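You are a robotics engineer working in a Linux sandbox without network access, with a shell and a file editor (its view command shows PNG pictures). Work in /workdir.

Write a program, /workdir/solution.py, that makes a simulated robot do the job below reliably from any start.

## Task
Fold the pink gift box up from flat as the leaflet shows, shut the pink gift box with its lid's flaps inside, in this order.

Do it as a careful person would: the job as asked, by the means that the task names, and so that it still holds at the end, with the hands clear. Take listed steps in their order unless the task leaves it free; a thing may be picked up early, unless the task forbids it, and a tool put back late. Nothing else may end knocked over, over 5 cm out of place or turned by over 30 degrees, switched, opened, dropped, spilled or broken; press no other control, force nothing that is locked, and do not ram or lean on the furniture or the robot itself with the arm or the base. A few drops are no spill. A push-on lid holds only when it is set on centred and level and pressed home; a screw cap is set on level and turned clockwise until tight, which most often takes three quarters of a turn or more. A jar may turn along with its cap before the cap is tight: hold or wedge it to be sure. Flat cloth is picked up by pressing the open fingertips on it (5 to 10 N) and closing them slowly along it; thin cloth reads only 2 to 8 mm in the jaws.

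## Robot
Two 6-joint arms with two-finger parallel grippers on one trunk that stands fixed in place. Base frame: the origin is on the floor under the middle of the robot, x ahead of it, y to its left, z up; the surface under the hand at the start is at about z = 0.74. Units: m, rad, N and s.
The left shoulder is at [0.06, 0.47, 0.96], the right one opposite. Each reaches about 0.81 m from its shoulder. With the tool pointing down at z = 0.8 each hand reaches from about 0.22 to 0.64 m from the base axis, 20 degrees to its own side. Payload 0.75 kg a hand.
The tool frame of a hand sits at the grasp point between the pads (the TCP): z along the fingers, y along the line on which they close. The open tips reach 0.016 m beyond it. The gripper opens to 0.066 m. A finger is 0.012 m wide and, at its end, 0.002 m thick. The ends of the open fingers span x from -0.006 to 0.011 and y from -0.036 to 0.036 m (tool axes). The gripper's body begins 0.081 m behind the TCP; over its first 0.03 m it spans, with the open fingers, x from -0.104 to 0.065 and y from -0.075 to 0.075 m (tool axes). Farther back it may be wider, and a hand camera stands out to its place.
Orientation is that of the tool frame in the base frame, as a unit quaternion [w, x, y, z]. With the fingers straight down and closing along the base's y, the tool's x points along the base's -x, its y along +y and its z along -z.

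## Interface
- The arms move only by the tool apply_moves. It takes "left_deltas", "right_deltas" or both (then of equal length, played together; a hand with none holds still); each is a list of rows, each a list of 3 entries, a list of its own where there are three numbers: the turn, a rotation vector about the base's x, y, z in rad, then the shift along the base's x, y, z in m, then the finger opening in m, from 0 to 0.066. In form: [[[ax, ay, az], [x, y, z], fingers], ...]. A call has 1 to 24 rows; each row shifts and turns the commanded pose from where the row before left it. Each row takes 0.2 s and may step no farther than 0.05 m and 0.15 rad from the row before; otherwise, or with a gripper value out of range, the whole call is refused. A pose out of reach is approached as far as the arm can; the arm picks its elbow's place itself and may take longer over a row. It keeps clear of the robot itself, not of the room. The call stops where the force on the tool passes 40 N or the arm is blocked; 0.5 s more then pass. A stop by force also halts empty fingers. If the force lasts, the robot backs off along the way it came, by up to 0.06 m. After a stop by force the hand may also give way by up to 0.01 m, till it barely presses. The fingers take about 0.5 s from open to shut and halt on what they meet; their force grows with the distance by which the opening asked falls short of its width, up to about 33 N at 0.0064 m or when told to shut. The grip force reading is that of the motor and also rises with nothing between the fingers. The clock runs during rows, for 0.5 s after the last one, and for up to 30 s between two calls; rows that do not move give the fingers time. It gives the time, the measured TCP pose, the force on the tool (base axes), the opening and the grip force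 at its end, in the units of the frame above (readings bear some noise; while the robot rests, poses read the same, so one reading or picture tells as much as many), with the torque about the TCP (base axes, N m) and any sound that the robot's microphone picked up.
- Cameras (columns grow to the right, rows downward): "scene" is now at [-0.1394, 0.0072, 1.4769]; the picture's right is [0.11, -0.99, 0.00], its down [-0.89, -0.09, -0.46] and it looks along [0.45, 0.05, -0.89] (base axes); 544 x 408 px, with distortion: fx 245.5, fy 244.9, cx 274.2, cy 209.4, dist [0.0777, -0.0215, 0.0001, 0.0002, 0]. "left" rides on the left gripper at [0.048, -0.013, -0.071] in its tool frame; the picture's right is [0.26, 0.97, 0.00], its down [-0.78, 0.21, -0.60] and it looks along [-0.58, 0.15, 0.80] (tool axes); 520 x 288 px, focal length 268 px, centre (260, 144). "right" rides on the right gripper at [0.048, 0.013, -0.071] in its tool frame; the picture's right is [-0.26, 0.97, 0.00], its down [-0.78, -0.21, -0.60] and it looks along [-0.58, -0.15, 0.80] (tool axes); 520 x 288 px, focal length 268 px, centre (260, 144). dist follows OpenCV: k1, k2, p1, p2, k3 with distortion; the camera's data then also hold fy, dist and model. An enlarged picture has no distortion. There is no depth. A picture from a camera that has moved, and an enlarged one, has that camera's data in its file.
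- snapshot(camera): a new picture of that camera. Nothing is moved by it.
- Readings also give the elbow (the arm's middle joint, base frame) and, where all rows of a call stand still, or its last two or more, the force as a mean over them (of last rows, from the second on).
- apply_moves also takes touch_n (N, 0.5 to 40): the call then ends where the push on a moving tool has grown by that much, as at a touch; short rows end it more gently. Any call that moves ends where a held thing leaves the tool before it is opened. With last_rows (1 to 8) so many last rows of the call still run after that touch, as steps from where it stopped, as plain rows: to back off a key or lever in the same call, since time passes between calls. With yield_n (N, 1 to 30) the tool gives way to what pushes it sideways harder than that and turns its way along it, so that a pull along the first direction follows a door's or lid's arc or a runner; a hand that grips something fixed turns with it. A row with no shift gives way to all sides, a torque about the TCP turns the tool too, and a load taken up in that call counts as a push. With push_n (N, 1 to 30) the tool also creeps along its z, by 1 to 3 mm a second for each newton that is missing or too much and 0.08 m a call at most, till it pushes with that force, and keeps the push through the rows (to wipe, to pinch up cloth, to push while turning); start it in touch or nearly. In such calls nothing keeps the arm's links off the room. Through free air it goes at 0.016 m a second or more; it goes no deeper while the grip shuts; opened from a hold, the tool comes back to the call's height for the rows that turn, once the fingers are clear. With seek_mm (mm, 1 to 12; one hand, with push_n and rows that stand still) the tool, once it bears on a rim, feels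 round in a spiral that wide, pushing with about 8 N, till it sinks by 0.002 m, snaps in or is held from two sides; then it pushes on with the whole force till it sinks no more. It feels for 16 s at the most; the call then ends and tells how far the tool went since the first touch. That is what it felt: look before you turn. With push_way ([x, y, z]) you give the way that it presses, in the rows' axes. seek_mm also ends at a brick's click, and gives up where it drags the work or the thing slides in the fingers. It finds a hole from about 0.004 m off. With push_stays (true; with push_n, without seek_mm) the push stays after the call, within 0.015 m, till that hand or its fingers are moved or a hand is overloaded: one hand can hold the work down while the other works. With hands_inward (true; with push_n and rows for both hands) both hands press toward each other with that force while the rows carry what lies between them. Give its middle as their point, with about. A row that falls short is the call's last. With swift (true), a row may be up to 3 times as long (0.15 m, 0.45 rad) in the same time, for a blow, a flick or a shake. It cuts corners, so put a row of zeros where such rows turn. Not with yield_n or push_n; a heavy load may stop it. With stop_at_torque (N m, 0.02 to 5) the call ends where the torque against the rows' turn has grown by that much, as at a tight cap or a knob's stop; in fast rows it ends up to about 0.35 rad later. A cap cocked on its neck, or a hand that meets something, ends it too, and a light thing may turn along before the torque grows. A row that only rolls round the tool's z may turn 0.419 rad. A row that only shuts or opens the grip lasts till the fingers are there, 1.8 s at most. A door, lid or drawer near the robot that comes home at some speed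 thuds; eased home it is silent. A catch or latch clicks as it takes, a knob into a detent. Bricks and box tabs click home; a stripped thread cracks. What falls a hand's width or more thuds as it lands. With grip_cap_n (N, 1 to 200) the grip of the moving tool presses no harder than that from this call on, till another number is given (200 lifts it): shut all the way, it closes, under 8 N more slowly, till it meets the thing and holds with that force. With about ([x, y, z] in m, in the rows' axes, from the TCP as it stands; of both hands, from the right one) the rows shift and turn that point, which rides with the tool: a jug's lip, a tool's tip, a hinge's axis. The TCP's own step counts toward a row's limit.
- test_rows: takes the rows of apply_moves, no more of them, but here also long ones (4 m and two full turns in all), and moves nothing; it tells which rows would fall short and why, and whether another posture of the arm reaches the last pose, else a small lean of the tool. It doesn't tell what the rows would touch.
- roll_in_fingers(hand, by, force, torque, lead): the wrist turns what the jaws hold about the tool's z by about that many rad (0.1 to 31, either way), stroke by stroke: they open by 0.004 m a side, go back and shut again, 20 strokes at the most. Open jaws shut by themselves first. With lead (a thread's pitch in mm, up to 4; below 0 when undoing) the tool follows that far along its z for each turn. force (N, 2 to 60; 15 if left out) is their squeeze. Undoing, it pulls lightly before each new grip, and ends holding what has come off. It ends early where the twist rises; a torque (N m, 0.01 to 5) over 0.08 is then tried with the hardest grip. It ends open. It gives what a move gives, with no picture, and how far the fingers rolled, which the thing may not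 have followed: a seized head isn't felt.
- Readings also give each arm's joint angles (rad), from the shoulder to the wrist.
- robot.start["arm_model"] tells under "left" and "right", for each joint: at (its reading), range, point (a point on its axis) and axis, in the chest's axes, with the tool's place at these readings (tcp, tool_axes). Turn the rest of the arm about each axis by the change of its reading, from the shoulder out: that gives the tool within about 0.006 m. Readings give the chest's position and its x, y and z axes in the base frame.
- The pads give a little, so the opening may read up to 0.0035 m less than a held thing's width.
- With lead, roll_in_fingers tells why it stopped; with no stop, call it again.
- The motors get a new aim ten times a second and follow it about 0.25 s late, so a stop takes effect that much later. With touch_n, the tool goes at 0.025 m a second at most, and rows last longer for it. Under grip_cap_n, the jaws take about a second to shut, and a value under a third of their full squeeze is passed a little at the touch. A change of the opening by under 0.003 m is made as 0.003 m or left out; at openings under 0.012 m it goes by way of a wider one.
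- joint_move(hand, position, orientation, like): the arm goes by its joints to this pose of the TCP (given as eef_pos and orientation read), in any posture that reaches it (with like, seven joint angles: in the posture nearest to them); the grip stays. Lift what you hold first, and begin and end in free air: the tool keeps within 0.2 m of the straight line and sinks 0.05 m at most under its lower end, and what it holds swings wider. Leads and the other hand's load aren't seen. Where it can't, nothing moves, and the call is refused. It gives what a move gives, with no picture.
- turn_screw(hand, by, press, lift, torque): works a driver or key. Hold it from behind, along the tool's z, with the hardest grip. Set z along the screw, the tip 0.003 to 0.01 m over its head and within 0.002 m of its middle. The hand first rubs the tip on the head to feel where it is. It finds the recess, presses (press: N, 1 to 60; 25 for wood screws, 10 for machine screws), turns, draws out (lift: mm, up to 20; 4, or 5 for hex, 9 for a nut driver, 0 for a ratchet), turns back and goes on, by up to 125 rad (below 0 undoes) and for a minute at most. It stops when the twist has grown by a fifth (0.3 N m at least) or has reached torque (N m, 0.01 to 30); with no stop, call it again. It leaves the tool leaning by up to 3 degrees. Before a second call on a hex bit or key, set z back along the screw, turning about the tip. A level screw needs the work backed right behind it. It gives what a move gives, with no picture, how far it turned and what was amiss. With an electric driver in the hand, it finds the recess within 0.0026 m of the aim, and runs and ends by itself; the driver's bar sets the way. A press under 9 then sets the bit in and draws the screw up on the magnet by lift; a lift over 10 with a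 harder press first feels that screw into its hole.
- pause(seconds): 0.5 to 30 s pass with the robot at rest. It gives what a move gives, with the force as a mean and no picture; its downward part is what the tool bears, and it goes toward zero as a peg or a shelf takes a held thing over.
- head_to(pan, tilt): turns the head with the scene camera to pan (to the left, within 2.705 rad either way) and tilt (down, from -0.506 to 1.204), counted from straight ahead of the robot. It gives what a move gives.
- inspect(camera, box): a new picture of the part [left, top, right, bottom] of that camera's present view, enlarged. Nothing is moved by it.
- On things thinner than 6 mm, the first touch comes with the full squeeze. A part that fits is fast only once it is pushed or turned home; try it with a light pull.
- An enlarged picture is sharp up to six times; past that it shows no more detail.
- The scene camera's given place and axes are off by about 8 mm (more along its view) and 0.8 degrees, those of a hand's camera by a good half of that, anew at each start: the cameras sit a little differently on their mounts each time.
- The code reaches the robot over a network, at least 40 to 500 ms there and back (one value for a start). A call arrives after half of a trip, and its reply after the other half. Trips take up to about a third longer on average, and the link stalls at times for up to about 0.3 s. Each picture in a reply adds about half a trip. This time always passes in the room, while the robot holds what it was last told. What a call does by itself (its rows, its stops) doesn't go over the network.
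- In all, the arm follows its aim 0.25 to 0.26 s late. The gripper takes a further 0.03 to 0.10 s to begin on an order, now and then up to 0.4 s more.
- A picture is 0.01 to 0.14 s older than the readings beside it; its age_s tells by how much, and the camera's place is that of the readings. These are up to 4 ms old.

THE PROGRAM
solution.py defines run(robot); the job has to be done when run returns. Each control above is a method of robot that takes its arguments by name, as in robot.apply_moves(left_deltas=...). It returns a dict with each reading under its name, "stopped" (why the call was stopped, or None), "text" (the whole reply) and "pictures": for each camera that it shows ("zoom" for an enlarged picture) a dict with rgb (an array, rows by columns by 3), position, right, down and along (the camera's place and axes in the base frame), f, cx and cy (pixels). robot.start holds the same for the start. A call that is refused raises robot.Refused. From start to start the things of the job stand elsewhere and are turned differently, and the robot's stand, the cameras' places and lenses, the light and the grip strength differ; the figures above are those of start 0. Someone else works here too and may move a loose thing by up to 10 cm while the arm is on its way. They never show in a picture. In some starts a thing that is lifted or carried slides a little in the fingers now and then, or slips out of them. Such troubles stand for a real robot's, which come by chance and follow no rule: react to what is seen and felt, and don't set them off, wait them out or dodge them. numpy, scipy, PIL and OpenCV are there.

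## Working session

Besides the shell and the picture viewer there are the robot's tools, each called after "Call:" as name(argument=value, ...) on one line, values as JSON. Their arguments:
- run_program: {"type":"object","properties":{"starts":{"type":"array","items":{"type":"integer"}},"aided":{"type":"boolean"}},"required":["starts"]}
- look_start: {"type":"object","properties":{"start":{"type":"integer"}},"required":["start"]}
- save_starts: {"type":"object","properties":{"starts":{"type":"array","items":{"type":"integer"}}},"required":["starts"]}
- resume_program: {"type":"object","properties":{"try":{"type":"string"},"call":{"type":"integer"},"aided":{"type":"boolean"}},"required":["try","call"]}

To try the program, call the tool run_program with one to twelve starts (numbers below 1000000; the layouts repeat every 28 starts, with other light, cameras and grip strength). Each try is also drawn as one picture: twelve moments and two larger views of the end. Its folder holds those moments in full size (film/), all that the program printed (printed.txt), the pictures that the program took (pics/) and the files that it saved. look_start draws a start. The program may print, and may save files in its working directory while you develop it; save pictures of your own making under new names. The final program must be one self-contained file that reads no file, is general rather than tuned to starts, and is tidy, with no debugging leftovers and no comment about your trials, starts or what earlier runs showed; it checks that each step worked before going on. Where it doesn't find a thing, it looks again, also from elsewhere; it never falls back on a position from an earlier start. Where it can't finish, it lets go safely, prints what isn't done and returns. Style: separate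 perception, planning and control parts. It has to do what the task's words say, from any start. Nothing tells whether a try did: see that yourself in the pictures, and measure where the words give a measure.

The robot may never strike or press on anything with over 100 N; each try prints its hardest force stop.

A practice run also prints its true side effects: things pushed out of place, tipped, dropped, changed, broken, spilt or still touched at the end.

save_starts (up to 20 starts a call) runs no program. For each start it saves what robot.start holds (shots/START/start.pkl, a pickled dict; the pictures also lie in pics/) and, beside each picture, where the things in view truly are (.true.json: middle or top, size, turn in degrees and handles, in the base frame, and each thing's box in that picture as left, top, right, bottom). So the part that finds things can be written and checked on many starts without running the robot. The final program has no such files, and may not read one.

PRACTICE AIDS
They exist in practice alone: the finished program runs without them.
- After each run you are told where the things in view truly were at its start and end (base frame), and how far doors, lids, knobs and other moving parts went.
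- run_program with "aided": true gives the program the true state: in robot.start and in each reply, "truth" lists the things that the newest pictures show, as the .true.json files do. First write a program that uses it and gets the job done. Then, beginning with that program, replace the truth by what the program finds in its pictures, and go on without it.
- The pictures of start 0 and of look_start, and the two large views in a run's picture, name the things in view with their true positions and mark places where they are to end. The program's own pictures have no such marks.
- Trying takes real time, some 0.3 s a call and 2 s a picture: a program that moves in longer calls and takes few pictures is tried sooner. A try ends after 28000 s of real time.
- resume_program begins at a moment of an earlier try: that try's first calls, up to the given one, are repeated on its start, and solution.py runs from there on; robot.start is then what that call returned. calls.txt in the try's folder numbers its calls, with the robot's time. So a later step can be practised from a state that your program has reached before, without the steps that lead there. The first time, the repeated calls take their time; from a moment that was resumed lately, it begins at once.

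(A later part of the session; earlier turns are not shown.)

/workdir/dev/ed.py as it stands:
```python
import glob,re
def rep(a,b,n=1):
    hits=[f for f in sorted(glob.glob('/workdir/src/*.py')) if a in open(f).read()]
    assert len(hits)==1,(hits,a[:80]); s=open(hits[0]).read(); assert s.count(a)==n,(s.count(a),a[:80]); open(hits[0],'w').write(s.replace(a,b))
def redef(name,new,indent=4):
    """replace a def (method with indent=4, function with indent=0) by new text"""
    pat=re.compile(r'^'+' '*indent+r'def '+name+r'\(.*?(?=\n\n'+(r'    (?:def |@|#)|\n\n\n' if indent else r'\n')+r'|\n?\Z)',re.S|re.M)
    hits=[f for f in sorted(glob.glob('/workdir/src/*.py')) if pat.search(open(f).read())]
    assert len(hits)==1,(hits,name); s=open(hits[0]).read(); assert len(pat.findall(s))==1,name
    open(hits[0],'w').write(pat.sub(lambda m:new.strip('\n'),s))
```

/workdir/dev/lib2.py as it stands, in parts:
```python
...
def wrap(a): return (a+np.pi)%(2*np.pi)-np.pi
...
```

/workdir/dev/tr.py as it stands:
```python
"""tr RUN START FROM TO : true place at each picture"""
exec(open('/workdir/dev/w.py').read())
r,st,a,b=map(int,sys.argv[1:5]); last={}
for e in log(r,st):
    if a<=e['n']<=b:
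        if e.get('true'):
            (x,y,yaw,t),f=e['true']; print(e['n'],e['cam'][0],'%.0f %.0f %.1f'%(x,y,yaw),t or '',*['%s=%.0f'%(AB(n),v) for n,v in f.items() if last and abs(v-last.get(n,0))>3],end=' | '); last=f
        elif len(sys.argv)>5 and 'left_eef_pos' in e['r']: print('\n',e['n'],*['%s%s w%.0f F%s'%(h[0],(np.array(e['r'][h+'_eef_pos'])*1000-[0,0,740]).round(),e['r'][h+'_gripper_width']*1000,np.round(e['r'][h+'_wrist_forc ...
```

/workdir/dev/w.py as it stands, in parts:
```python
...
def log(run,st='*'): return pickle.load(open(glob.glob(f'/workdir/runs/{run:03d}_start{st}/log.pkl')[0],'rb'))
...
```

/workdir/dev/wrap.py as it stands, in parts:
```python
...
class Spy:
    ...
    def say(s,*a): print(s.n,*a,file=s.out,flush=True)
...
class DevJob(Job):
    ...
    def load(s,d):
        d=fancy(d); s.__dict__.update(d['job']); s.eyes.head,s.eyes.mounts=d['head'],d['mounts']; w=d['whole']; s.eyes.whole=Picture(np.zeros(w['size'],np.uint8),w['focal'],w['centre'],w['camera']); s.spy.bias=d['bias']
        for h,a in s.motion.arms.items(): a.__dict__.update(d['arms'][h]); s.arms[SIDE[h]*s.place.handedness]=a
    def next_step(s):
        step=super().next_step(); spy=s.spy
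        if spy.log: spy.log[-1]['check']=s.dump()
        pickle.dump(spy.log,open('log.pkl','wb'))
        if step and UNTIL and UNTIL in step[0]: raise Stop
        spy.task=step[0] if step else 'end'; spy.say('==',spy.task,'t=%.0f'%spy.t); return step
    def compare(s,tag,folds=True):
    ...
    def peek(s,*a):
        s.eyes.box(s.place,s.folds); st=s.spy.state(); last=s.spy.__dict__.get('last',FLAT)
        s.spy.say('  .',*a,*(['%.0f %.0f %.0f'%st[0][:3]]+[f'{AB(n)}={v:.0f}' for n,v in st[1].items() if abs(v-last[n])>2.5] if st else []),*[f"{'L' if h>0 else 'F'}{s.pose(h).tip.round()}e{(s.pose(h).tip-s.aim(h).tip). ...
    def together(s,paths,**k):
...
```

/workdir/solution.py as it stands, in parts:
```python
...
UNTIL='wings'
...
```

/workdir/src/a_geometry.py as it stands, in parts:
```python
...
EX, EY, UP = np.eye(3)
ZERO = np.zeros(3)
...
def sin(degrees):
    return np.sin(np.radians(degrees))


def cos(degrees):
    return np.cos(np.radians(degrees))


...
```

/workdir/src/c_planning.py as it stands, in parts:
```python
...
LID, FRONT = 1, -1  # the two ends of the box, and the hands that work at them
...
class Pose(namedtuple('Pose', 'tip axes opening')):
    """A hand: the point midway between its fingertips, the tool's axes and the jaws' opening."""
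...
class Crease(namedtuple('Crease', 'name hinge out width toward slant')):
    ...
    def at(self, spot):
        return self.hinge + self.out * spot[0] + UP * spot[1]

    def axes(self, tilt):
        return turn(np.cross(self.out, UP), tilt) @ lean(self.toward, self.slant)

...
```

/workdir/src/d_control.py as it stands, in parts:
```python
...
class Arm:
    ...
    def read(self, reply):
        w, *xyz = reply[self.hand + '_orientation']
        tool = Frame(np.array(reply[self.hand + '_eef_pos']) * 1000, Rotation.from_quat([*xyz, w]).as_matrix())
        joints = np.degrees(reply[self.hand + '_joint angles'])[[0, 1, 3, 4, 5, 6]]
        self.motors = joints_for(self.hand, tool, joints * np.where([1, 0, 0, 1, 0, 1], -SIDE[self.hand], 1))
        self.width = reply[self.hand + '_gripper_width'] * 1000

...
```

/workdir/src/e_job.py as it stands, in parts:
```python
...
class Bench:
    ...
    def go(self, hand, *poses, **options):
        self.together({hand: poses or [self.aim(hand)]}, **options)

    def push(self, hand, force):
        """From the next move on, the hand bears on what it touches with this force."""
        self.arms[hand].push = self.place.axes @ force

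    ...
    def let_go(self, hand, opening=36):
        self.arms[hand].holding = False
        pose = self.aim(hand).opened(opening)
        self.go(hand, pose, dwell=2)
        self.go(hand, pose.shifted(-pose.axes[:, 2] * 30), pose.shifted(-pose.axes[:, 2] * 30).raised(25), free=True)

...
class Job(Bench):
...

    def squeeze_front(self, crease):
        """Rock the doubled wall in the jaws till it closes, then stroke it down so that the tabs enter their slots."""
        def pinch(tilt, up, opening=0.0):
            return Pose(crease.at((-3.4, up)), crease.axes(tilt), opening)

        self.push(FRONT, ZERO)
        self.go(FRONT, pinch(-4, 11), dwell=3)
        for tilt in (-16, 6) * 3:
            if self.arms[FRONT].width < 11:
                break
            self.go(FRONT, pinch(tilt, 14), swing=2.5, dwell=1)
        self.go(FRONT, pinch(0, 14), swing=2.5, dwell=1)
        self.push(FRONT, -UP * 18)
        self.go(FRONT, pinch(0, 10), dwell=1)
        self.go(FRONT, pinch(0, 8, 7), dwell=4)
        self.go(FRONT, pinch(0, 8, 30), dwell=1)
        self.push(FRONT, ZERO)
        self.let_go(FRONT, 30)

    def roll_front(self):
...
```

```bash
cd /workdir; dev/o 67 | sed -E 's/ (NBE|FBE)=[0-9]+//g' | tail -n +8; dev/o 68 | sed -E 's/ (NBE|FBE)=[0-9]+//g' | head -40
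```

```text
292   . roll_f 414 40 -3 NS=87 NFE=92 FW=89 WT=76 IW=10 FS=92 FFE=90 L[88 33 23]e[-1 0 4]w2 F[-22 -71 39]e[ 3 -2 -1]w55
295   . roll_f 414 41 -2 NS=90 NFE=93 FW=91 WT=98 IW=14 FS=92 FFE=90 L[91 30 25]e[-2 -1 5]w2 F[-22 -61 24]e[ 3 1 -2]w48
297   . roll_f 414 39 -1 NS=90 NFE=91 FW=91 WT=99 IW=33 FS=92 FFE=90 L[92 30 25]e[-1 -1 6]w2 F[-23 -61 17]e[ 2 1 -1]w37
299   . roll_f 416 37 -0 NS=90 NFE=90 FW=90 WT=98 IW=57 FS=92 FFE=90 L[94 32 26]e[1 0 6]w2 F[-22 -64 15]e[3 4 3]w23
301   . squeez 415 40 -1 NS=90 NFE=90 FW=88 WT=96 IW=62 FS=92 FFE=90 L[92 30 26]e[-1 -2 7]w2 F[-23 -68 16]e[2 5 3]w21
303   . squeez 415 40 -1 NS=89 NFE=90 FW=89 WT=72 IW=101 FS=92 FFE=90 L[93 30 27]e[-1 -2 8]w2 F[-23 -72 17]e[2 1 1]w14
305   . squeez 419 37 -0 NS=88 NFE=90 FW=90 WT=70 IW=110 FS=92 FFE=90 L[96 33 28]e[3 1 9]w2 F[-19 -72 17]e[6 2 2]w9
307   . squeez 418 38 -0 NS=88 NFE=90 FW=90 WT=69 IW=111 FS=92 FFE=90 L[95 31 28]e[ 2 -0 9]w2 F[-21 -72 17]e[4 1 2]w8
309   . squeez 417 37 -1 NS=88 NFE=90 FW=90 WT=70 IW=110 FS=92 FFE=90 L[95 31 28]e[ 2 -0 9]w2 F[-20 -73 15]e[5 0 4]w8
311   . squeez 415 39 -1 NS=88 NFE=90 FW=90 WT=70 IW=110 FS=92 FFE=90 L[92 29 29]e[-1 -3 9]w2 F[-25 -74  5]e[-0 -1 -4]w9
313   . squeez 417 37 -1 NS=88 NFE=90 FW=90 WT=70 IW=110 FS=92 FFE=90 L[95 31 29]e[ 2 -1 9]w2 F[-24 -82  5]e[ 1 -9 -5]w29
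323  seen 418 40 -0.6   NS=80 NFE=84(saw 90) FW=51 WT=51(saw 24) IW=59(saw 86) FS=79 FFE=85(saw 90)
323 == rolling the front wall in t=544
329   . shut_o 417 38 -1 NS=90 NFE=87 L[-93 31 19]e[-2 -2 -0]w2
335   . bend_f 418 34 -3 NS=90 NFE=89 FW=81 WT=44 IW=54 FFE=110 L[-92 31 19]e[-2 -0 -1]w2 F[-21 -54 49]e[ 4 -3 -1]w66
337   . bend_f 417 35 -2 NS=90 NFE=89 FW=86 WT=42 IW=52 FFE=106 L[-92 31 19]e[-2 -0 -1]w2 F[-23 -61 43]e[ 2 -1 -1]w44
339   . bend_f 420 35 -2 NS=90 NFE=89 FW=85 WT=42 IW=56 FFE=105 L[-89 32 20]e[1 0 0]w2 F[-21 -63 42]e[ 4 -2 -1]w41
348   . shut_o 419 34 -2 NFE=88 FW=83 WT=44 FS=90 FFE=89 L[90 35 19]e[-2 2 -1]w2 F[-25 -65 41]e[ 4 -1 -2]w41
350   . roll_f 416 35 -2 NFE=88 FW=82 WT=44 FS=92 FFE=89 L[86 35 20]e[-4 2 0]w2 F[-26 -65 41]e[ 4 -1 -2]w42
353   . roll_f 412 32 1 NFE=92 FW=86 WT=45 FS=92 FFE=90 L[89 31 21]e[-5 -1 2]w2 F[-27 -60 38]e[-2 -1 -4]w42
355   . roll_f 412 31 2 NS=84 NFE=94 FW=90 WT=46 IW=77 FS=92 FFE=90 L[90 30 23]e[-5 -2 3]w2 F[-28 -56 30]e[-3 2 -4]w38
358   . roll_f 417 25 2 NS=86 NFE=89 FW=87 WT=63 IW=81 FS=92 FFE=90 L[95 37 23]e[-0 4 3]w2 F[-23 -54 21]e[ 2 7 -1]w32
360   . roll_f 418 24 1 NS=87 NFE=89 FW=89 WT=69 IW=98 FS=92 FFE=90 L[96 40 19]e[ 1 7 -1]w2 F[-21 -60 15]e[4 8 3]w18
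362   . squeez 421 26 -1 NS=88 NFE=90 FW=90 WT=70 IW=110 FS=92 FFE=90 L[97 40 19]e[ 2 8 -1]w2 F[-19 -66 15]e[6 7 2]w9
364   . squeez 421 27 -1 NS=88 NFE=90 FW=90 WT=70 IW=110 FS=92 FFE=90 L[97 40 19]e[ 2 7 -0]w2 F[-19 -68 15]e[ 6 5 -1]w8
366   . squeez 421 27 -1 NS=88 NFE=90 FW=90 WT=70 IW=110 FS=92 FFE=90 L[97 40 19]e[ 2 7 -1]w2 F[-19 -68 15]e[6 5 3]w8
368   . squeez 420 28 -1 NS=88 NFE=90 FW=90 WT=71 IW=109 FS=92 FFE=90 L[97 39 19]e[ 2 7 -1]w2 F[-23 -69  5]e[ 2 5 -5]w9
370   . squeez 421 27 -1 NS=88 NFE=90 FW=90 WT=70 IW=109 FS=92 FFE=90 L[97 40 19]e[ 2 8 -1]w2 F[-22 -76  5]e[ 3 -3 -5]w29
382  seen 421 27 -1.3   NFE=83(saw 90) WT=50(saw 26) IW=59(saw 84) FFE=85(saw 90)
382 == rolling the front wall in t=638
388   . shut_o 420 28 -2 NS=90 NFE=87 L[-93 31 21]e[-1 -2 1]w2
394   . bend_f 418 25 -3 NS=90 NFE=89 FW=80 WT=44 IW=54 FFE=110 L[-95 32 20]e[-4 -2 1]w2 F[-21 -56 50]e[ 4 -4 -1]w66
396   . bend_f 417 25 -3 NS=90 NFE=89 FW=83 WT=42 IW=52 FFE=102 L[-95 33 20]e[-5 -1 1]w2 F[-24 -63 43]e[ 1 -3 -1]w44
398   . bend_f 418 26 -3 NS=90 NFE=89 FW=83 WT=43 FFE=102 L[-94 33 20]e[-4 -1 1]w2 F[-23 -66 41]e[ 2 -4 -2]w42
407   . shut_o 418 25 -3 NFE=88 FW=81 WT=45 FS=90 FFE=89 L[90 33 20]e[-1 -0 1]w2 F[-23 -68 40]e[ 2 -4 -2]w41
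409   . roll_f 414 26 -3 NFE=87 FW=80 WT=46 FS=92 FFE=89 L[86 32 20]e[-4 -1 0]w2 F[-23 -68 40]e[ 2 -4 -2]w41
412   . roll_f 409 24 1 NFE=92 FW=83 WT=46 FS=92 FFE=89 L[88 27 22]e[-7 -5 2]w2 F[-27 -62 38]e[-2 -3 -4]w42
414   . roll_f 408 25 2 NS=84 NFE=94 FW=90 IW=70 FS=92 FFE=90 L[88 26 23]e[-7 -7 4]w2 F[-29 -59 32]e[-4 -0 -3]w37
416   . roll_f 409 24 3 NS=86 NFE=92 FW=89 WT=63 IW=82 FS=92 FFE=90 L[89 26 24]e[-7 -7 4]w2 F[-28 -60 19]e[-3 0 -2]w32
418   . roll_f 413 25 -0 NS=88 NFE=89 FW=88 WT=72 IW=94 FS=92 FFE=90 L[91 29 20]e[-4 -3 0]w2 F[-26 -69 12]e[-1 -0 -0]w19
420   . squeez 414 27 -2 NS=88 NFE=90 FW=90 WT=70 IW=110 FS=92 FFE=90 L[91 29 20]e[-4 -3 0]w2 F[-23 -76 11]e[ 2 -3 -1]w9
422   . squeez 414 28 -2 NS=88 NFE=90 FW=90 WT=70 IW=110 FS=92 FFE=90 L[91 29 20]e[-4 -4 1]w2 F[-23 -77 14]e[ 2 -3 -1]w8
424   . squeez 414 27 -2 NS=88 NFE=90 FW=90 WT=70 IW=110 FS=92 FFE=90 L[91 29 20]e[-4 -3 0]w2 F[-22 -77 11]e[ 3 -4 -0]w8
426   . squeez 414 28 -2 NS=88 NFE=90 FW=90 WT=70 IW=110 FS=92 FFE=90 L[91 28 20]e[-4 -4 0]w2 F[-25 -78  5]e[-0 -5 -5]w9
428   . squeez 415 26 -2 NS=88 NFE=90 FW=90 WT=70 IW=109 FS=92 FFE=90 L[92 30 20]e[-3 -3 0]w2 F[-24 -84  5]e[ 1 -11 -5]w29
438  seen 416 27 -2.5   NFE=83(saw 90) WT=50(saw 26) IW=59(saw 83) FFE=85(saw 90)
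438 == rolling the front wall in t=732
438 end t=732
#### runs/068_start3
305 == rolling the front wall in t=0
311   . shut_o 411 -40 -1 NS=89 NFE=86 IW=58 FW=51 WT=51 FS=78 FFE=85 L[-93 30 23]e[-1 -3 3]w2
317   . bend_f 408 -38 1 NS=90 NFE=89 IW=54 FW=80 WT=44 FS=78 FFE=111 L[-97 29 22]e[-4 -3 3]w2 F[-23 -55 49]e[ 2 -4 -1]w66
319   . bend_f 408 -38 0 NS=90 NFE=89 IW=70 FW=76 WT=38 FS=82 FFE=95 L[-97 30 22]e[-4 -3 3]w2 F[-26 -65 39]e[-1 -5 -5]w46
322   . bend_f 415 -39 0 NS=89 NFE=88 IW=68 FW=74 WT=44 FS=84 FFE=94 L[-89 30 23]e[ 3 -3 4]w2 F[-19 -65 38]e[ 6 -4 -5]w44
331   . shut_o 416 -36 0 NS=84 NFE=87 IW=68 FW=72 WT=45 FS=90 FFE=88 L[91 33 19]e[-0 0 -0]w2 F[-23 -68 38]e[ 7 -3 -5]w43
333   . roll_f 414 -36 1 NS=84 NFE=87 IW=68 FW=72 WT=45 FS=92 FFE=89 L[88 35 19]e[-2 2 -0]w2 F[-23 -67 38]e[ 7 -3 -5]w44
336   . roll_f 413 -32 -4 NS=84 NFE=95 IW=65 FW=85 WT=46 FS=92 FFE=89 L[92 29 23]e[-1 -2 3]w2 F[-27 -58 35]e[-2 1 -7]w40
338   . roll_f 412 -32 -5 NS=84 NFE=90 IW=79 FW=87 WT=50 FS=92 FFE=91 L[92 27 25]e[-1 -4 5]w2 F[-28 -56 29]e[-3 3 -6]w37
341   . roll_f 414 -29 -5 NS=86 NFE=89 IW=84 FW=87 WT=62 FS=92 FFE=91 L[93 30 25]e[ 0 -1 6]w2 F[-25 -56 20]e[-0 5 -2]w32
343   . roll_f 416 -29 -3 NS=87 NFE=89 IW=100 FW=89 WT=67 FS=92 FFE=90 L[95 33 18]e[ 2 2 -1]w2 F[-23 -63 12]e[ 2 5 -0]w18
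345   . squeez 418 -32 -1 NS=88 NFE=90 IW=110 FW=90 WT=70 FS=92 FFE=90 L[96 34 18]e[ 3 3 -1]w2 F[-19 -69 11]e[ 6 4 -1]w9
347   . squeez 417 -33 -1 NS=88 NFE=90 IW=110 FW=90 WT=70 FS=92 FFE=90 L[95 33 19]e[ 2 2 -1]w2 F[-19 -71 14]e[ 6 3 -1]w8
349   . squeez 416 -33 -1 NS=88 NFE=90 IW=110 FW=90 WT=70 FS=92 FFE=90 L[95 32 18]e[ 2 1 -1]w2 F[-20 -72 11]e[ 5 2 -0]w8
351   . squeez 416 -34 -1 NS=88 NFE=90 IW=110 FW=90 WT=70 FS=92 FFE=90 L[94 32 19]e[ 1 1 -1]w2 F[-23 -72  4]e[ 2 1 -5]w9
353   . squeez 417 -33 -1 NS=88 NFE=90 IW=109 FW=90 WT=70 FS=92 FFE=90 L[95 33 18]e[ 2 2 -1]w2 F[-23 -80  4]e[ 2 -7 -5]w29
363  seen 417 -32 -0.6   NS=88 NFE=90 IW=108(saw 103) FW=90 WT=70(saw 76) FS=92 FFE=90
363 == pressing the tabs home t=691
378 !! stopped in row 4 (right hand): the force on the tool passed its limit at 45 N 
378 MISHAP a move was stopped in row 4 (right hand): the force on the tool passed its limit at 45 N
379   . 414 -39 1 NS=92 NFE=106 IW=76 FW=66 WT=46 F[-52 -48 47]e[0 0 0]w0
385  seen 414 -53 2.8   NS=76 NFE=87 IW=62(saw 103) FW=51(saw 88) WT=47(saw 76) FS=77 FFE=85(saw 90)
385 == pressing the tabs home t=747
395 MISHAP the box has moved
396   . 409 -75 2 F[-40 -35 97]e[-2 0 2]w0
400  seen 409 -75 1.9   IW=63(saw 31) WT=46(saw 75)
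400 == rolling the front wall in t=774
406   . shut_o 410 -76 2 NS=90 L[-92 32 18]e[-0 -1 -1]w2
412   . bend_f 409 -74 3 NS=90 IW=57 FW=74 WT=41 FFE=105 L[-94 34 17]e[-2 0 -3]w2 F[-26 -57 49]e[-1 -6 -1]w66
414   . bend_f 408 -74 3 NS=90 IW=55 FW=82 WT=38 FFE=108 L[-94 34 17]e[-2 0 -3]w2 F[-28 -62 42]e[-3 -2 -2]w44
416   . bend_f 412 -74 2 NS=90 IW=58 FW=80 WT=38 FFE=105 L[-90 36 17]e[ 2 2 -2]w2 F[-24 -65 46]e[ 1 -4 3]w42
425   . shut_o 414 -71 2 NS=79 NFE=85 IW=58 FW=72 WT=41 FS=90 L[92 32 22]e[ 0 -1 3]w2 F[-26 -71 47]e[ 4 -6 4]w41
427   . roll_f 411 -71 2 NS=79 NFE=85 IW=58 FW=71 WT=41 FS=92 L[89 32 22]e[-1 -1 3]w2 F[-26 -71 47]e[ 4 -6 4]w42
430   . roll_f 408 -74 -0 NS=84 NFE=108 FW=90 WT=41 FS=92 L[87 25 26]e[-4 -7 7]w2 F[-30 -62 37]e[-5 -3 -5]w42
433   . roll_f 410 -69 -2 NS=84 IW=76 FW=86 WT=52 FS=92 L[90 28 27]e[-1 -4 7]w2 F[-30 -58 30]e[-5 -0 -5]w37
435   . roll_f 412 -68 -2 NS=86 IW=86 FW=88 WT=60 FS=92 L[92 30 26]e[ 1 -2 7]w2 F[-32 -59 17]e[-7 2 -5]w31
437   . roll_f 414 -69 1 NS=88 IW=100 FW=89 WT=68 FS=92 L[93 31 22]e[ 2 -1 3]w2 F[-28 -68  9]e[-3 -0 -3]w20
439   . squeez 415 -72 2 NS=88 IW=110 FW=90 WT=70 FS=92 L[93 31 22]e[ 2 -1 3]w2 F[-27 -74 10]e[-2 -1 -3]w9
441   . squeez 415 -72 2 NS=88 IW=110 FW=90 WT=70 FS=92 L[93 30 22]e[ 2 -1 3]w2 F[-27 -75 12]e[-2 -2 -4]w8
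```

```bash
cd /workdir; cat > dev/q1.py <<'E'
exec(open('/workdir/dev/w.py').read())
import glob
rows=set()
for d in sorted(glob.glob('/workdir/runs/06*')):
    try: L=pickle.load(open(d+'/log.pkl','rb'))
    except Exception: continue
    w=None
    for e in L:
        if 'left_gripper_width' in e['r']: w=(round(e['r']['left_gripper_width']*1000,1),round(e['r']['right_gripper_width']*1000,1))
        if e.get('true') and e['cam']=='scene':
            f=e['true'][1]
            if all(k in f for k in('front wall','wall top','inner wall')):
                a,b,c=f['front wall'],f['wall top'],f['inner wall']
                if a>85 and a+b+c>262 and ('roll' in e['task'] or 'tabs' in e['task']):
                    off=-(43*cos(a)+6.8*cos(a+b)+43.9*cos(a+b+c)); z=1.5+43*sin(a)+6.8*sin(a+b)+43.9*sin(a+b+c)
                    print(d[-10:],e['n'],a,b,c,'off %.2f z %.2f'%(off,z),w)
E
python3 dev/q1.py | awk '{k=$1" "$3" "$4" "$5; if(k!=p)print; p=k}' | grep -v '^066' | head -70
```

```text
061_start3 284 89.8 69.7 108.6 off 7.67 z 3.01 (1.9, 9.5)
061_start3 286 89.8 74.7 105.6 off 6.33 z 2.42 (1.9, 8.4)
061_start3 295 89.6 75.0 103.8 off 7.48 z 2.42 (65.9, 65.9)
061_start3 303 89.5 75.2 103.5 off 7.56 z 2.41 (1.9, 65.9)
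061_start3 305 89.6 75.3 103.5 off 7.49 z 2.39 (1.9, 55.0)
061_start3 309 89.5 75.3 103.4 off 7.57 z 2.40 (1.9, 55.0)
061_start3 314 89.6 75.3 103.4 off 7.57 z 2.39 (1.9, 55.0)
061_start3 318 89.6 75.4 103.4 off 7.49 z 2.38 (1.9, 37.0)
061_start3 322 89.7 76.0 104.4 off 6.29 z 2.28 (2.1, 8.6)
061_start3 324 89.7 76.9 103.6 off 6.24 z 2.18 (2.1, 8.2)
061_start3 333 89.5 76.4 102.4 off 7.52 z 2.27 (65.9, 65.9)
061_start3 343 89.5 76.4 102.3 off 7.60 z 2.28 (2.1, 55.0)
061_start3 347 89.5 76.5 102.3 off 7.53 z 2.26 (1.9, 55.0)
061_start3 360 89.6 77.2 103.2 off 6.32 z 2.15 (2.1, 8.6)
061_start3 362 89.7 78.4 102.2 off 6.20 z 2.00 (2.1, 8.4)
061_start3 371 89.5 78.0 100.9 off 7.49 z 2.09 (65.9, 65.9)
063_start1 329 90.6 68.7 107.2 off 9.49 z 3.08 (1.8, 12.2)
063_start1 331 89.9 69.1 110.9 off 6.35 z 3.04 (2.3, 9.6)
063_start1 333 90.5 79.3 101.2 off 6.30 z 1.81 (2.1, 8.6)
063_start1 340 89.4 79.3 99.6 off 7.52 z 1.95 (66.0, 65.8)
063_start1 349 89.3 91.0 88.0 off 7.58 z 0.58 (66.0, 0.0)
065_start2 303 89.4 70.4 105.0 off 9.91 z 3.13 (12.8, 2.0)
065_start2 305 90.0 70.5 109.6 off 6.33 z 2.87 (8.8, 2.0)
065_start2 307 90.1 70.8 109.4 off 6.27 z 2.83 (9.2, 2.0)
065_start2 309 90.6 74.1 106.2 off 6.32 z 2.40 (11.9, 2.0)
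065_start2 311 90.6 75.3 105.1 off 6.28 z 2.26 (15.7, 2.0)
065_start2 320 89.5 76.4 102.4 off 7.52 z 2.27 (65.9, 66.1)
065_start2 332 89.3 92.4 86.7 off 7.50 z 0.41 (66.1, 66.1)
067_start2 305 90.0 70.3 109.9 off 6.25 z 2.89 (8.6, 2.0)
067_start2 307 90.0 69.0 111.1 off 6.27 z 3.04 (8.3, 2.0)
067_start2 309 90.0 69.8 110.3 off 6.31 z 2.95 (8.3, 2.2)
067_start2 311 89.9 70.3 109.8 off 6.32 z 2.90 (8.8, 2.2)
067_start2 362 89.9 69.8 110.3 off 6.30 z 2.96 (8.8, 2.2)
067_start2 364 89.9 70.4 109.7 off 6.33 z 2.89 (8.3, 2.2)
067_start2 366 89.9 70.5 109.6 off 6.33 z 2.88 (8.3, 2.2)
067_start2 368 89.9 70.7 109.4 off 6.34 z 2.86 (8.8, 2.0)
067_start2 370 89.8 69.6 108.7 off 7.67 z 3.02 (29.0, 2.2)
067_start2 420 89.9 69.9 110.2 off 6.31 z 2.95 (8.6, 2.0)
067_start2 422 89.9 70.4 109.8 off 6.25 z 2.89 (8.3, 2.2)
067_start2 426 89.9 70.5 109.6 off 6.33 z 2.88 (8.8, 2.0)
067_start2 428 89.7 69.7 108.6 off 7.67 z 3.02 (29.2, 2.0)
068_start3 345 89.9 69.9 110.2 off 6.31 z 2.95 (2.1, 8.6)
068_start3 347 90.0 70.2 110.0 off 6.24 z 2.90 (2.3, 8.2)
068_start3 351 89.9 70.2 109.9 off 6.32 z 2.91 (2.1, 8.6)
068_start3 353 89.8 69.8 108.7 off 7.53 z 2.99 (2.1, 28.8)
068_start3 361 89.8 70.1 108.4 off 7.54 z 2.96 (65.9, 65.7)
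068_start3 439 89.9 69.9 110.2 off 6.31 z 2.95 (2.1, 8.6)
068_start3 441 90.0 70.1 110.0 off 6.32 z 2.91 (2.1, 8.2)
068_start3 443 89.9 70.2 109.9 off 6.32 z 2.91 (2.1, 8.2)
068_start3 445 89.9 70.3 109.8 off 6.32 z 2.90 (2.1, 8.8)
068_start3 447 89.8 69.9 109.0 off 7.22 z 2.97 (2.1, 29.0)
068_start3 552 89.9 69.8 110.2 off 6.38 z 2.96 (2.1, 8.8)
068_start3 554 90.0 70.0 110.1 off 6.31 z 2.93 (2.3, 8.4)
068_start3 558 89.9 70.3 109.8 off 6.32 z 2.90 (2.1, 8.4)
068_start3 560 89.3 70.3 103.2 off 11.35 z 3.31 (2.1, 30.0)
```

```bash
cd /workdir; python3 - <<'E'
exec(open('/workdir/dev/ed.py').read())
redef('squeeze_front','''
    def squeeze_front(self, crease):
        """Rock the doubled wall in the jaws till it closes, and on, which works the tabs into their slots."""
        def rock(tilt):
            self.go(FRONT, Pose(crease.at((-3.4, 14)), crease.axes(tilt), 0), swing=2.5, dwell=1)

        self.push(FRONT, ZERO)
        self.go(FRONT, Pose(crease.at((-3.4, 11)), crease.axes(-4), 0), dwell=3)
        for tilt in (-16, 6) * 3:
            if self.arms[FRONT].width < 10:
                break
            rock(tilt)
        self.push(FRONT, -UP * 18)
        for tilt in (0, -10, 0, 8, 18) * 3:
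            if self.motion.heard.count('click') < 2:
                rock(tilt)
        self.push(FRONT, ZERO)
        self.let_go(FRONT, 40)
''')
s=open('/workdir/dev/wrap.py').read()
s=s.replace("        if step and UNTIL and UNTIL in step[0]: raise Stop\n","        spy.count=spy.__dict__.get('count',0)+1\n        if step and UNTIL and (spy.count>int(UNTIL) if UNTIL.isdigit() else UNTIL in step[0]): raise Stop\n")
s=s.replace("        s.spy.say('  .',*a,","        if st and 'roll' in s.spy.task and st[1].get('inner wall',0)>80:\n            p,q,r=np.cumsum([st[1][n] for n in('front wall','wall top','inner wall')]); a+=('off %.1f z %.2f tilt %s'%(-(43*cos(p)+6.8*cos(q)+43.9*cos(r)),1.5+43*sin(p)+6.8*sin(q)+43.9*sin(r),st[0][3]),); last=st[1]\n        s.spy.say('  .',*a,")
open('/workdir/dev/wrap.py','w').write(s)
E
dev/mk watch=rolling until=1 from=64:0:265,64:2:265,64:5:263,64:6:265,64:8:264,64:3:305,64:4:303
```

```text
(no output)
```

Call:
resume_program(try="064_start2", call=265, aided=true)

```text
start 2: the program ran to its end; ended at 568 s after 80 calls; force stops 0; side effects: none; picture: runs/069_start2/film.png
truly, at the start (base frame, m): pink gift box middle [0.483, -0.078, 0.741], turned -177.0 degrees; pink gift box right lid wing middle [0.39, -0.278, 0.741], turned to 0.0 degrees (shut 90.0, open 0.0); pink gift box lid middle [0.493, -0.269, 0.741], turned to 0.0 degrees (shut 90.0, open 0.0); pink gift box right back ear middle [0.375, -0.182, 0.741], turned to 0.0 degrees (shut 90.0, open 0.0); pink gift box lid flap middle [0.498, -0.358, 0.741], turned to 0.0 degrees (shut 90.0, open 0.0); pink gift box back wall middle [0.488, -0.176, 0.741], turned to -0.0 degrees (shut 90.0, open 0.0); pink gift box right side middle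 [0.37, -0.084, 0.741], turned to 0.0 degrees (shut 90.0, open 0.0); pink gift box left lid wing middle [0.596, -0.267, 0.741], turned to 0.0 degrees (shut 90.0, open 0.0); pink gift box left back ear middle [0.601, -0.17, 0.741], turned to 0.0 degrees (shut 90.0, open 0.0); pink gift box right front ear middle [0.364, 0.016, 0.741], turned to -0.0 degrees (shut 90.0, open 0.0); pink gift box left side middle [0.596, -0.072, 0.741], turned to 0.0 degrees (shut 90.0, open 0.0); pink gift box inner wall middle [0.475, 0.069, 0.741], turned to 0.0 degrees (shut 90.0, open 0.0); pink gift box wall top middle [0.476, 0.045, 0.741], turned to -0.0 degrees (shut 90.0, open 0.0); pink gift box front wall middle [0.477, 0.02, 0.741], turned to -0.0 degrees (shut 90.0, open 0.0); leaflet middle [0.725, -0.051, 0.873], turned -85.0 degrees; pink gift box left front ear middle [0.59, 0.028, 0.741], turned to -0.0 degrees (shut 90.0, open 0.0)
truly, at the end (base frame, m): pink gift box middle [0.422, 0.045, 0.742], turned 179.0 degrees; pink gift box lid middle [0.419, -0.147, 0.742], turned to -0.0 degrees (shut 90.0, open 0.0); pink gift box right lid wing middle [0.315, -0.147, 0.742], turned to 0.3 degrees (shut 90.0, open 0.0); pink gift box lid flap middle [0.417, -0.235, 0.742], turned to 0.4 degrees (shut 90.0, open 0.0); pink gift box right back ear middle [0.353, -0.03, 0.764], turned to 84.5 degrees (shut 90.0, open 0.0); pink gift box back wall middle [0.42, -0.054, 0.742], turned to 0.0 degrees (shut 90.0, open 0.0); pink gift box left back ear middle [0.488, -0.033, 0.763], turned to 82.3 degrees (shut 90.0, open 0.0); pink gift box left lid wing middle [0.522, -0.151, 0.742], turned to 1.1 degrees (shut 90.0, open 0.0); pink gift box right side middle [0.33, 0.046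, 0.763], turned to 88.5 degrees (shut 90.0, open 0.0); pink gift box wall top middle [0.424, 0.118, 0.785], turned to 78.4 degrees (shut 90.0, open 0.0); pink gift box right front ear middle [0.359, 0.119, 0.764], turned to 89.5 degrees (shut 90.0, open 0.0); pink gift box front wall middle [0.424, 0.121, 0.763], turned to 89.5 degrees (shut 90.0, open 0.0); pink gift box inner wall middle [0.424, 0.114, 0.765], turned to 100.5 degrees (shut 90.0, open 0.0); blue vent cap middle [0.495, 0.51, 0.748], turned -90.0 degrees; pink gift box left side middle [0.513, 0.043, 0.763], turned to 90.8 degrees (shut 90.0, open 0.0); refill bottle middle [0.585, 0.51, 0.767], turned -90.0 degrees
truly, parts that move: pink gift box right lid wing turns from 90 (shut) to 0 (open) degrees: 0 at the start, 0 to 0.3 on the way, 0.3 at the end; pink gift box lid turns from 90 (shut) to 0 (open) degrees: 0 at the start, -1.2 to 0.1 on the way, -0 at the end; pink gift box right back ear turns from 90 (shut) to 0 (open) degrees: 0 at the start, 0 to 84.7 on the way, 84.5 at the end; pink gift box lid flap turns from 90 (shut) to 0 (open) degrees: 0 at the start, 0 to 0.5 on the way, 0.4 at the end; pink gift box back wall turns from 90 (shut) to 0 (open) degrees: -0 at the start, -1.8 to 0.4 on the way, 0 at the end; pink gift box right side turns from 90 (shut) to 0 (open) degrees: 0 at the start, 0 to 90.6 on the way, 88.5 at the end; pink gift box left lid wing turns from 90 (shut) to 0 (open) degrees: 0 at the start, 0 to 1.2 on the way, 1.1 at the end; pink gift box left back ear turns from 90 (shut) to 0 (open) degrees: 0 at the start, 0 to 82.4 on the way, 82.3 at the end
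```

```bash
cd /workdir; dev/o | sed -E 's/ (NBE|FBE)=[0-9]+//g' | tail -n +11
```

```text
299   . roll_f 416 38 1 NS=90 NFE=90 FW=90 WT=98 IW=57 FS=92 FFE=90 L[95 32 27]e[2 1 8]w2 F[-21 -63 14]e[4 5 3]w23
301   . squeez 414 42 0 NS=90 NFE=90 FW=88 WT=96 IW=62 FS=92 FFE=90 L[93 30 28]e[ 1 -1 9]w2 F[-22 -68 15]e[3 5 3]w21
303   . rock off 11.1 z 3.23 tilt 3 414 42 -0 L[93 29 29]e[ 0 -3 10]w2 F[-22 -73 15]e[ 3 0 -0]w13
305   . rock off 6.3 z 2.87 tilt 2 419 39 0 L[97 32 31]e[ 5 1 11]w2 F[-18 -72 17]e[7 1 2]w9
307   . rock off 6.3 z 2.90 tilt 2 415 40 0 L[94 31 30]e[ 2 -1 10]w2 F[-21 -73 16]e[ 4 -0 0]w8
309   . rock off 6.3 z 2.93 tilt 4 413 42 -0 L[92 28 30]e[-0 -3 11]w2 F[-23 -75 14]e[ 2 -2 -2]w9
311   . rock off 6.3 z 2.84 tilt 4 413 42 -0 L[92 28 30]e[-0 -3 11]w2 F[-23 -75 13]e[ 2 -2 -3]w8
313   . rock off 6.3 z 2.84 tilt 2 414 40 -0 L[93 32 29]e[ 1 -0 9]w2 F[-21 -74 13]e[ 4 -1 -2]w10
315   . rock off 6.3 z 2.83 tilt 2 416 39 -0 L[95 33 28]e[2 1 9]w2 F[-20 -75 13]e[ 5 -1 -2]w14
317   . rock off 6.3 z 2.88 tilt 2 413 41 0 L[92 30 28]e[-1 -1 9]w2 F[-24 -74 12]e[ 1 -0 -4]w8
319   . rock off 6.3 z 2.88 tilt 4 412 42 -0 L[91 28 30]e[-1 -4 10]w2 F[-24 -75 10]e[ 1 -2 -6]w9
321   . rock off 6.3 z 2.04 tilt 4 411 43 -0 L[90 27 30]e[-2 -5 11]w2 F[-25 -77  9]e[ 0 -4 -7]w8
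323   . rock off 6.3 z 1.87 tilt 2 415 40 -0 L[94 31 30]e[ 2 -1 10]w2 F[-21 -74 10]e[ 4 -1 -6]w10
325   . rock off 6.3 z 1.80 tilt 2 417 39 -0 L[95 33 29]e[ 3 1 10]w2 F[-20 -76 10]e[ 5 -2 -5]w15
327   . rock off 6.3 z 2.00 tilt 2 411 43 0 L[90 28 30]e[-2 -4 10]w2 F[-26 -76  8]e[-1 -3 -7]w8
329   . rock off 6.3 z 2.04 tilt 3 408 46 -0 L[87 25 30]e[-5 -7 11]w2 F[-28 -78  6]e[ -3 -5 -10]w9
331   . rock off 6.3 z 1.81 tilt 3 409 45 -0 L[88 25 30]e[-4 -6 11]w2 F[-27 -78  5]e[ -2 -5 -10]w9
333   . rock off 6.3 z 1.81 tilt 2 414 42 -0 L[93 29 30]e[ 0 -2 11]w2 F[-22 -76  7]e[ 3 -3 -8]w9
335   . rock off 6.4 z 1.88 tilt 2 417 40 -0 L[95 32 29]e[ 3 1 10]w2 F[-19 -76  9]e[ 6 -3 -6]w15
345  seen 422 45 -0.9   NS=88 NFE=90 FW=90 WT=78 IW=100 FS=91 FFE=90
345 end t=567
```

```bash
cd /workdir; python3 dev/tr.py 68 3 360 380 r | cut -c1-200; echo;  python3 dev/tr.py 65 2 320 333 l | cut -c1-200; echo;  python3 dev/tr.py 63 1 340 352 r | cut -c1-200
```

```text
 360 r[ 375. -326.  173.] w66 F[8. 3. 0.] 361 s 417 -32 -0.6  | 362 l 417 -32 -0.6  | 363 r 417 -32 -0.6  | 
 364 r[ 416. -103.   98.] w0 F[-6. -4.  3.] 365 s 417 -32 -0.6  | 
 366 r[416. -99.  72.] w0 F[-6. -4.  4.] 
 367 r[416. -97.  61.] w0 F[-8. -4. 10.] 
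 368 r[417. -97.  60.] w0 F[ 0.  2. 20.] 
 369 r[416. -97.  59.] w0 F[ 5.  4. 24.] 
 370 r[416. -99.  58.] w0 F[ 4.  2. 28.] 
 371 r[ 416. -102.  122.] w0 F[ 1.  0. -5.] 
 372 r[370. -99. 109.] w0 F[ 7.  4. -4.] 373 s 414 -38 0.9  NS=77 NFE=84 IW=60 FW=52 WT=47 FS=77 | 
 374 r[ 372. -104.   78.] w0 F[-0.  1. 12.] 
 375 r[370. -95.  62.] w0 F[ 1.  3. 13.] 
 376 r[368. -96.  62.] w0 F[ 6.  8. 26.] 
 377 r[367. -95.  62.] w0 F[ 4.  8. 33.] 
 378 r[367. -95.  62.] w0 F[-0.  0.  3.] 379 s 414 -39 0.9  NS=92 NFE=106 IW=76 FW=66 FS=92 | 
 380 r[369. -95.  62.] w0 F[ 5.  4. 16.] 

320 s 422 34 -1.3  | 321 r 422 34 -1.3  | 322 l 422 34 -1.3  | 
 323 l[412.  99.  92.] w0 F[-6.  5.  3.] 324 s 422 34 -1.3  | 
 325 l[416.  99.  65.] w0 F[-4.  2.  3.] 
 326 l[415.  99.  53.] w0 F[-6.  3.  8.] 
 327 l[415.  98.  52.] w0 F[ 5. -3. 18.] 
 328 l[415.  99.  51.] w0 F[ 5. -4. 24.] 
 329 l[415. 101. 115.] w0 F[-1.  0. -7.] 
 330 l[376. 251. 163.] w66 F[ 8. -4. -2.] 
 331 l[375. 252. 163.] w66 F[ 7. -5. -2.] 332 s 419 39 -1.6  WT=92 IW=87 | 333 r 419 39 -1.6  | 

340 s 426 -46 0.9  | 341 l 426 -46 0.9  | 342 r 426 -46 0.9  | 
 343 r[ 426. -113.   99.] w0 F[-7. -4.  3.] 344 s 426 -46 0.9  | 
 345 r[ 431. -112.   75.] w0 F[-4. -2.  2.] 
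 346 r[ 428. -109.   59.] w0 F[-6. -4.  4.] 
 347 r[ 429. -109.   59.] w0 F[ 6.  4. 14.] 
 348 r[ 429. -111.   58.] w0 F[ 4.  5. 20.] 349 s 426 -46 1.3 2 WT=91 IW=88 | 
 350 r[ 428. -109.  124.] w0 F[ 0. -0. -5.] 
 351 r[ 383. -262.  172.] w66 F[ 7.  4. -3.] 352 s 423 -49 1.3  | 
```

```bash
cd /workdir; python3 - <<'E'
exec(open('/workdir/dev/ed.py').read())
redef('squeeze_front','''
    def squeeze_front(self, crease):
        """Rock the doubled wall in the jaws till it closes, and on, which works the tabs into their slots."""
        def rock(tilt, up=14, opening=0.0):
            self.go(FRONT, Pose(crease.at((-3.4, up)), crease.axes(tilt), opening), swing=2.5, dwell=1)

        self.push(FRONT, ZERO)
        self.go(FRONT, Pose(crease.at((-3.4, 11)), crease.axes(-4), 0), dwell=3)
        for tilt in (-16, 6) * 3:
            if self.arms[FRONT].width < 10:
                break
            rock(tilt)
        self.push(LID, -UP * 10)
        for tilt in (-7, -12, -18):
            if self.motion.heard.count('click') < 2:
                self.push(FRONT, ZERO)
                rock(0, 20, 13)
                rock(0, 20)
                self.push(FRONT, -UP * 20)
                rock(tilt, 14)
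                rock(tilt, 10, 7)
                rock(0, 6, 7)
        self.push(LID, ZERO)
        self.push(FRONT, ZERO)
        self.let_go(FRONT, 40)
''')
E
dev/mk watch=rolling until=1 from=64:0:265,64:2:265,64:5:263,64:6:265,64:8:264,64:3:305,64:4:303
```

```text
(no output)
```

Call:
resume_program(try="064_start2", call=265, aided=true)

```text
start 2: the program ran to its end; ended at 576 s after 85 calls; force stops 1, the hardest at 40 N; side effects: none; picture: runs/070_start2/film.png
truly, at the start (base frame, m): pink gift box middle [0.483, -0.078, 0.741], turned -177.0 degrees; pink gift box right lid wing middle [0.39, -0.278, 0.741], turned to 0.0 degrees (shut 90.0, open 0.0); pink gift box lid middle [0.493, -0.269, 0.741], turned to 0.0 degrees (shut 90.0, open 0.0); pink gift box right back ear middle [0.375, -0.182, 0.741], turned to 0.0 degrees (shut 90.0, open 0.0); pink gift box lid flap middle [0.498, -0.358, 0.741], turned to 0.0 degrees (shut 90.0, open 0.0); pink gift box back wall middle [0.488, -0.176, 0.741], turned to -0.0 degrees (shut 90.0, open 0.0); pink gift box right side middle [0.37, -0.084, 0.741], turned to 0.0 degrees (shut 90.0, open 0.0); pink gift box left lid wing middle [0.596, -0.267, 0.741], turned to 0.0 degrees (shut 90.0, open 0.0); pink gift box left back ear middle [0.601, -0.17, 0.741], turned to 0.0 degrees (shut 90.0, open 0.0); pink gift box right front ear middle [0.364, 0.016, 0.741], turned to -0.0 degrees (shut 90.0, open 0.0); pink gift box left side middle [0.596, -0.072, 0.741], turned to 0.0 degrees (shut 90.0, open 0.0); pink gift box inner wall middle [0.475, 0.069, 0.741], turned to 0.0 degrees (shut 90.0, open 0.0); pink gift box wall top middle [0.476, 0.045, 0.741], turned to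 -0.0 degrees (shut 90.0, open 0.0); pink gift box front wall middle [0.477, 0.02, 0.741], turned to -0.0 degrees (shut 90.0, open 0.0); leaflet middle [0.725, -0.051, 0.873], turned -85.0 degrees; pink gift box left front ear middle [0.59, 0.028, 0.741], turned to -0.0 degrees (shut 90.0, open 0.0)
truly, at the end (base frame, m): pink gift box middle [0.415, 0.054, 0.741], turned 178.0 degrees; pink gift box lid middle [0.409, -0.138, 0.742], turned to -0.2 degrees (shut 90.0, open 0.0); pink gift box lid flap middle [0.407, -0.226, 0.742], turned to 0.4 degrees (shut 90.0, open 0.0); pink gift box right lid wing middle [0.306, -0.137, 0.742], turned to 0.3 degrees (shut 90.0, open 0.0); pink gift box right back ear middle [0.34, -0.02, 0.768], turned to 84.3 degrees (shut 90.0, open 0.0); pink gift box back wall middle [0.412, -0.045, 0.742], turned to 0.1 degrees (shut 90.0, open 0.0); pink gift box left lid wing middle [0.512, -0.143, 0.742], turned to 1.1 degrees (shut 90.0, open 0.0); pink gift box left back ear middle [0.486, -0.027, 0.768], turned to 76.4 degrees (shut 90.0, open 0.0); pink gift box wall top middle [0.418, 0.156, 0.779], turned to 45.9 degrees (shut 90.0, open 0.0); pink gift box inner wall middle [0.417, 0.136, 0.79], turned to 60.6 degrees (shut 90.0, open 0.0); pink gift box front wall middle [0.418, 0.144, 0.759], turned to 51.8 degrees (shut 90.0, open 0.0); pink gift box right front ear middle [0.347, 0.132, 0.769], turned to 83.3 degrees (shut 90.0, open 0.0); pink gift box right side middle [0.318, 0.057, 0.763], turned to 76.4 degrees (shut 90.0, open 0.0); blue vent cap middle [0.495, 0.51, 0.748], turned -90.0 degrees; pink gift box left front ear middle [0.487, 0.129, 0.768], turned to 81.8 degrees (shut 90.0, open 0.0); pink gift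 box left side middle [0.511, 0.051, 0.763], turned to 77.2 degrees (shut 90.0, open 0.0)
truly, parts that move: pink gift box right lid wing turns from 90 (shut) to 0 (open) degrees: 0 at the start, 0 to 0.3 on the way, 0.3 at the end; pink gift box lid turns from 90 (shut) to 0 (open) degrees: 0 at the start, -0.2 to 1.7 on the way, -0.2 at the end; pink gift box right back ear turns from 90 (shut) to 0 (open) degrees: 0 at the start, 0 to 84.7 on the way, 84.3 at the end; pink gift box lid flap turns from 90 (shut) to 0 (open) degrees: 0 at the start, 0 to 0.5 on the way, 0.4 at the end; pink gift box back wall turns from 90 (shut) to 0 (open) degrees: -0 at the start, -1 to 1.5 on the way, 0.1 at the end; pink gift box right side turns from 90 (shut) to 0 (open) degrees: 0 at the start, 0 to 90.2 on the way, 76.4 at the end; pink gift box left lid wing turns from 90 (shut) to 0 (open) degrees: 0 at the start, 0 to 1.2 on the way, 1.1 at the end; pink gift box left back ear turns from 90 (shut) to 0 (open) degrees: 0 at the start, 0 to 82.4 on the way, 76.4 at the end
While rolling the front wall in: a move was stopped in row 2 (left hand): the force on the tool passed its limit at 40 N.
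```

```bash
cd /workdir; dev/o | sed -E 's/ (NBE|FBE)=[0-9]+//g' | tail -n +11
```

```text
299   . roll_f 418 36 1 NS=90 NFE=90 FW=88 WT=93 IW=66 FS=92 FFE=90 L[96 33 23]e[3 1 4]w2 F[-20 -64 15]e[5 5 3]w21
301   . squeez off 16.4 z 3.39 tilt 2 418 39 -0 L[95 31 25]e[ 2 -1 6]w2 F[-20 -70 16]e[5 4 4]w16
303   . rock off 8.5 z 3.03 tilt 6 418 40 -1 L[94 28 33]e[ 2 -4 13]w2 F[-20 -74 15]e[ 5 -1 -0]w11
305   . rock off 6.3 z 2.87 tilt 4 423 37 -0 L[99 32 33]e[ 7 0 14]w2 F[-16 -72 19]e[9 1 3]w9
307   . rock off 13.0 z 3.56 tilt 0 415 36 -1 L[91 36 18]e[-1 4 -1]w2 F[-23 -69 20]e[ 2 4 -1]w14
309   . rock off 6.3 z 2.96 tilt 0 415 36 -1 L[92 36 18]e[-1 4 -1]w2 F[-23 -70 21]e[ 2 3 -1]w8
311   . rock off 6.4 z 2.99 tilt 0 415 36 -1 L[92 36 18]e[-1 4 -1]w2 F[-23 -70 20]e[2 4 5]w10
313   . rock off 6.4 z 2.86 tilt 0 415 36 -1 L[91 36 18]e[-1 4 -1]w2 F[-24 -70 12]e[1 3 1]w10
315   . rock off 6.9 z 2.86 tilt 0 414 36 -1 L[92 36 18]e[-1 4 -1]w2 F[-25 -70  5]e[ 0 3 -3]w9
317   . rock off 15.9 z 4.26 tilt 0 415 34 -1 L[91 36 18]e[-1 4 -1]w2 F[-23 -65 25]e[2 8 4]w23
319   . rock off 6.4 z 2.95 tilt 0 416 33 -1 L[93 38 18]e[ 1 6 -1]w2 F[-21 -68 25]e[4 6 4]w8
321   . rock off 8.6 z 3.13 tilt 0 416 33 -1 L[93 38 18]e[ 1 6 -1]w2 F[-21 -67 25]e[4 6 9]w11
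323   . rock off 8.8 z 3.03 tilt 0 416 33 -1 L[93 38 18]e[ 1 6 -1]w2 F[-21 -66 22]e[ 4 7 10]w12
325   . rock off 8.0 z 3.01 tilt 0 416 34 -1 L[93 38 18]e[ 1 6 -1]w2 F[-21 -67  9]e[4 6 1]w10
327   . rock off 12.5 z 3.67 tilt 0 415 35 -1 L[92 37 19]e[-0 6 -1]w2 F[-25 -67 17]e[-0 6 -5]w14
329   . rock off 6.3 z 2.95 tilt 1 416 34 -1 L[93 38 19]e[ 1 6 -1]w2 F[-24 -68 18]e[ 1 5 -3]w8
331   . rock off 13.0 z 3.96 tilt 0 413 37 -2 L[90 35 19]e[-2 4 -1]w2 F[-26 -69 16]e[-1 4 1]w15
333   . rock off 13.1 z 3.89 tilt 0 413 37 -2 L[90 35 19]e[-2 4 -1]w2 F[-26 -69 16]e[-1 4 5]w15
335   . rock off 8.0 z 3.01 tilt 0 413 37 -2 L[90 35 18]e[-2 4 -1]w2 F[-24 -71  5]e[ 1 2 -3]w10
336 !! stopped in row 2 (left hand): the force on the tool passed its limit at 40 N 
336 MISHAP a move was stopped in row 2 (left hand): the force on the tool passed its limit at 40 N
337   . off 8.1 z 3.04 tilt 0 415 35 -2 L[92 38 19]e[0 0 0]w2 F[-22 -79  5]e[0 0 0]w40
350  seen 415 54 -1.6   NS=76 NFE=83(saw 90) FW=52 WT=46(saw 26) IW=61(saw 80) FS=77 FFE=82(saw 90)
350 end t=573
```

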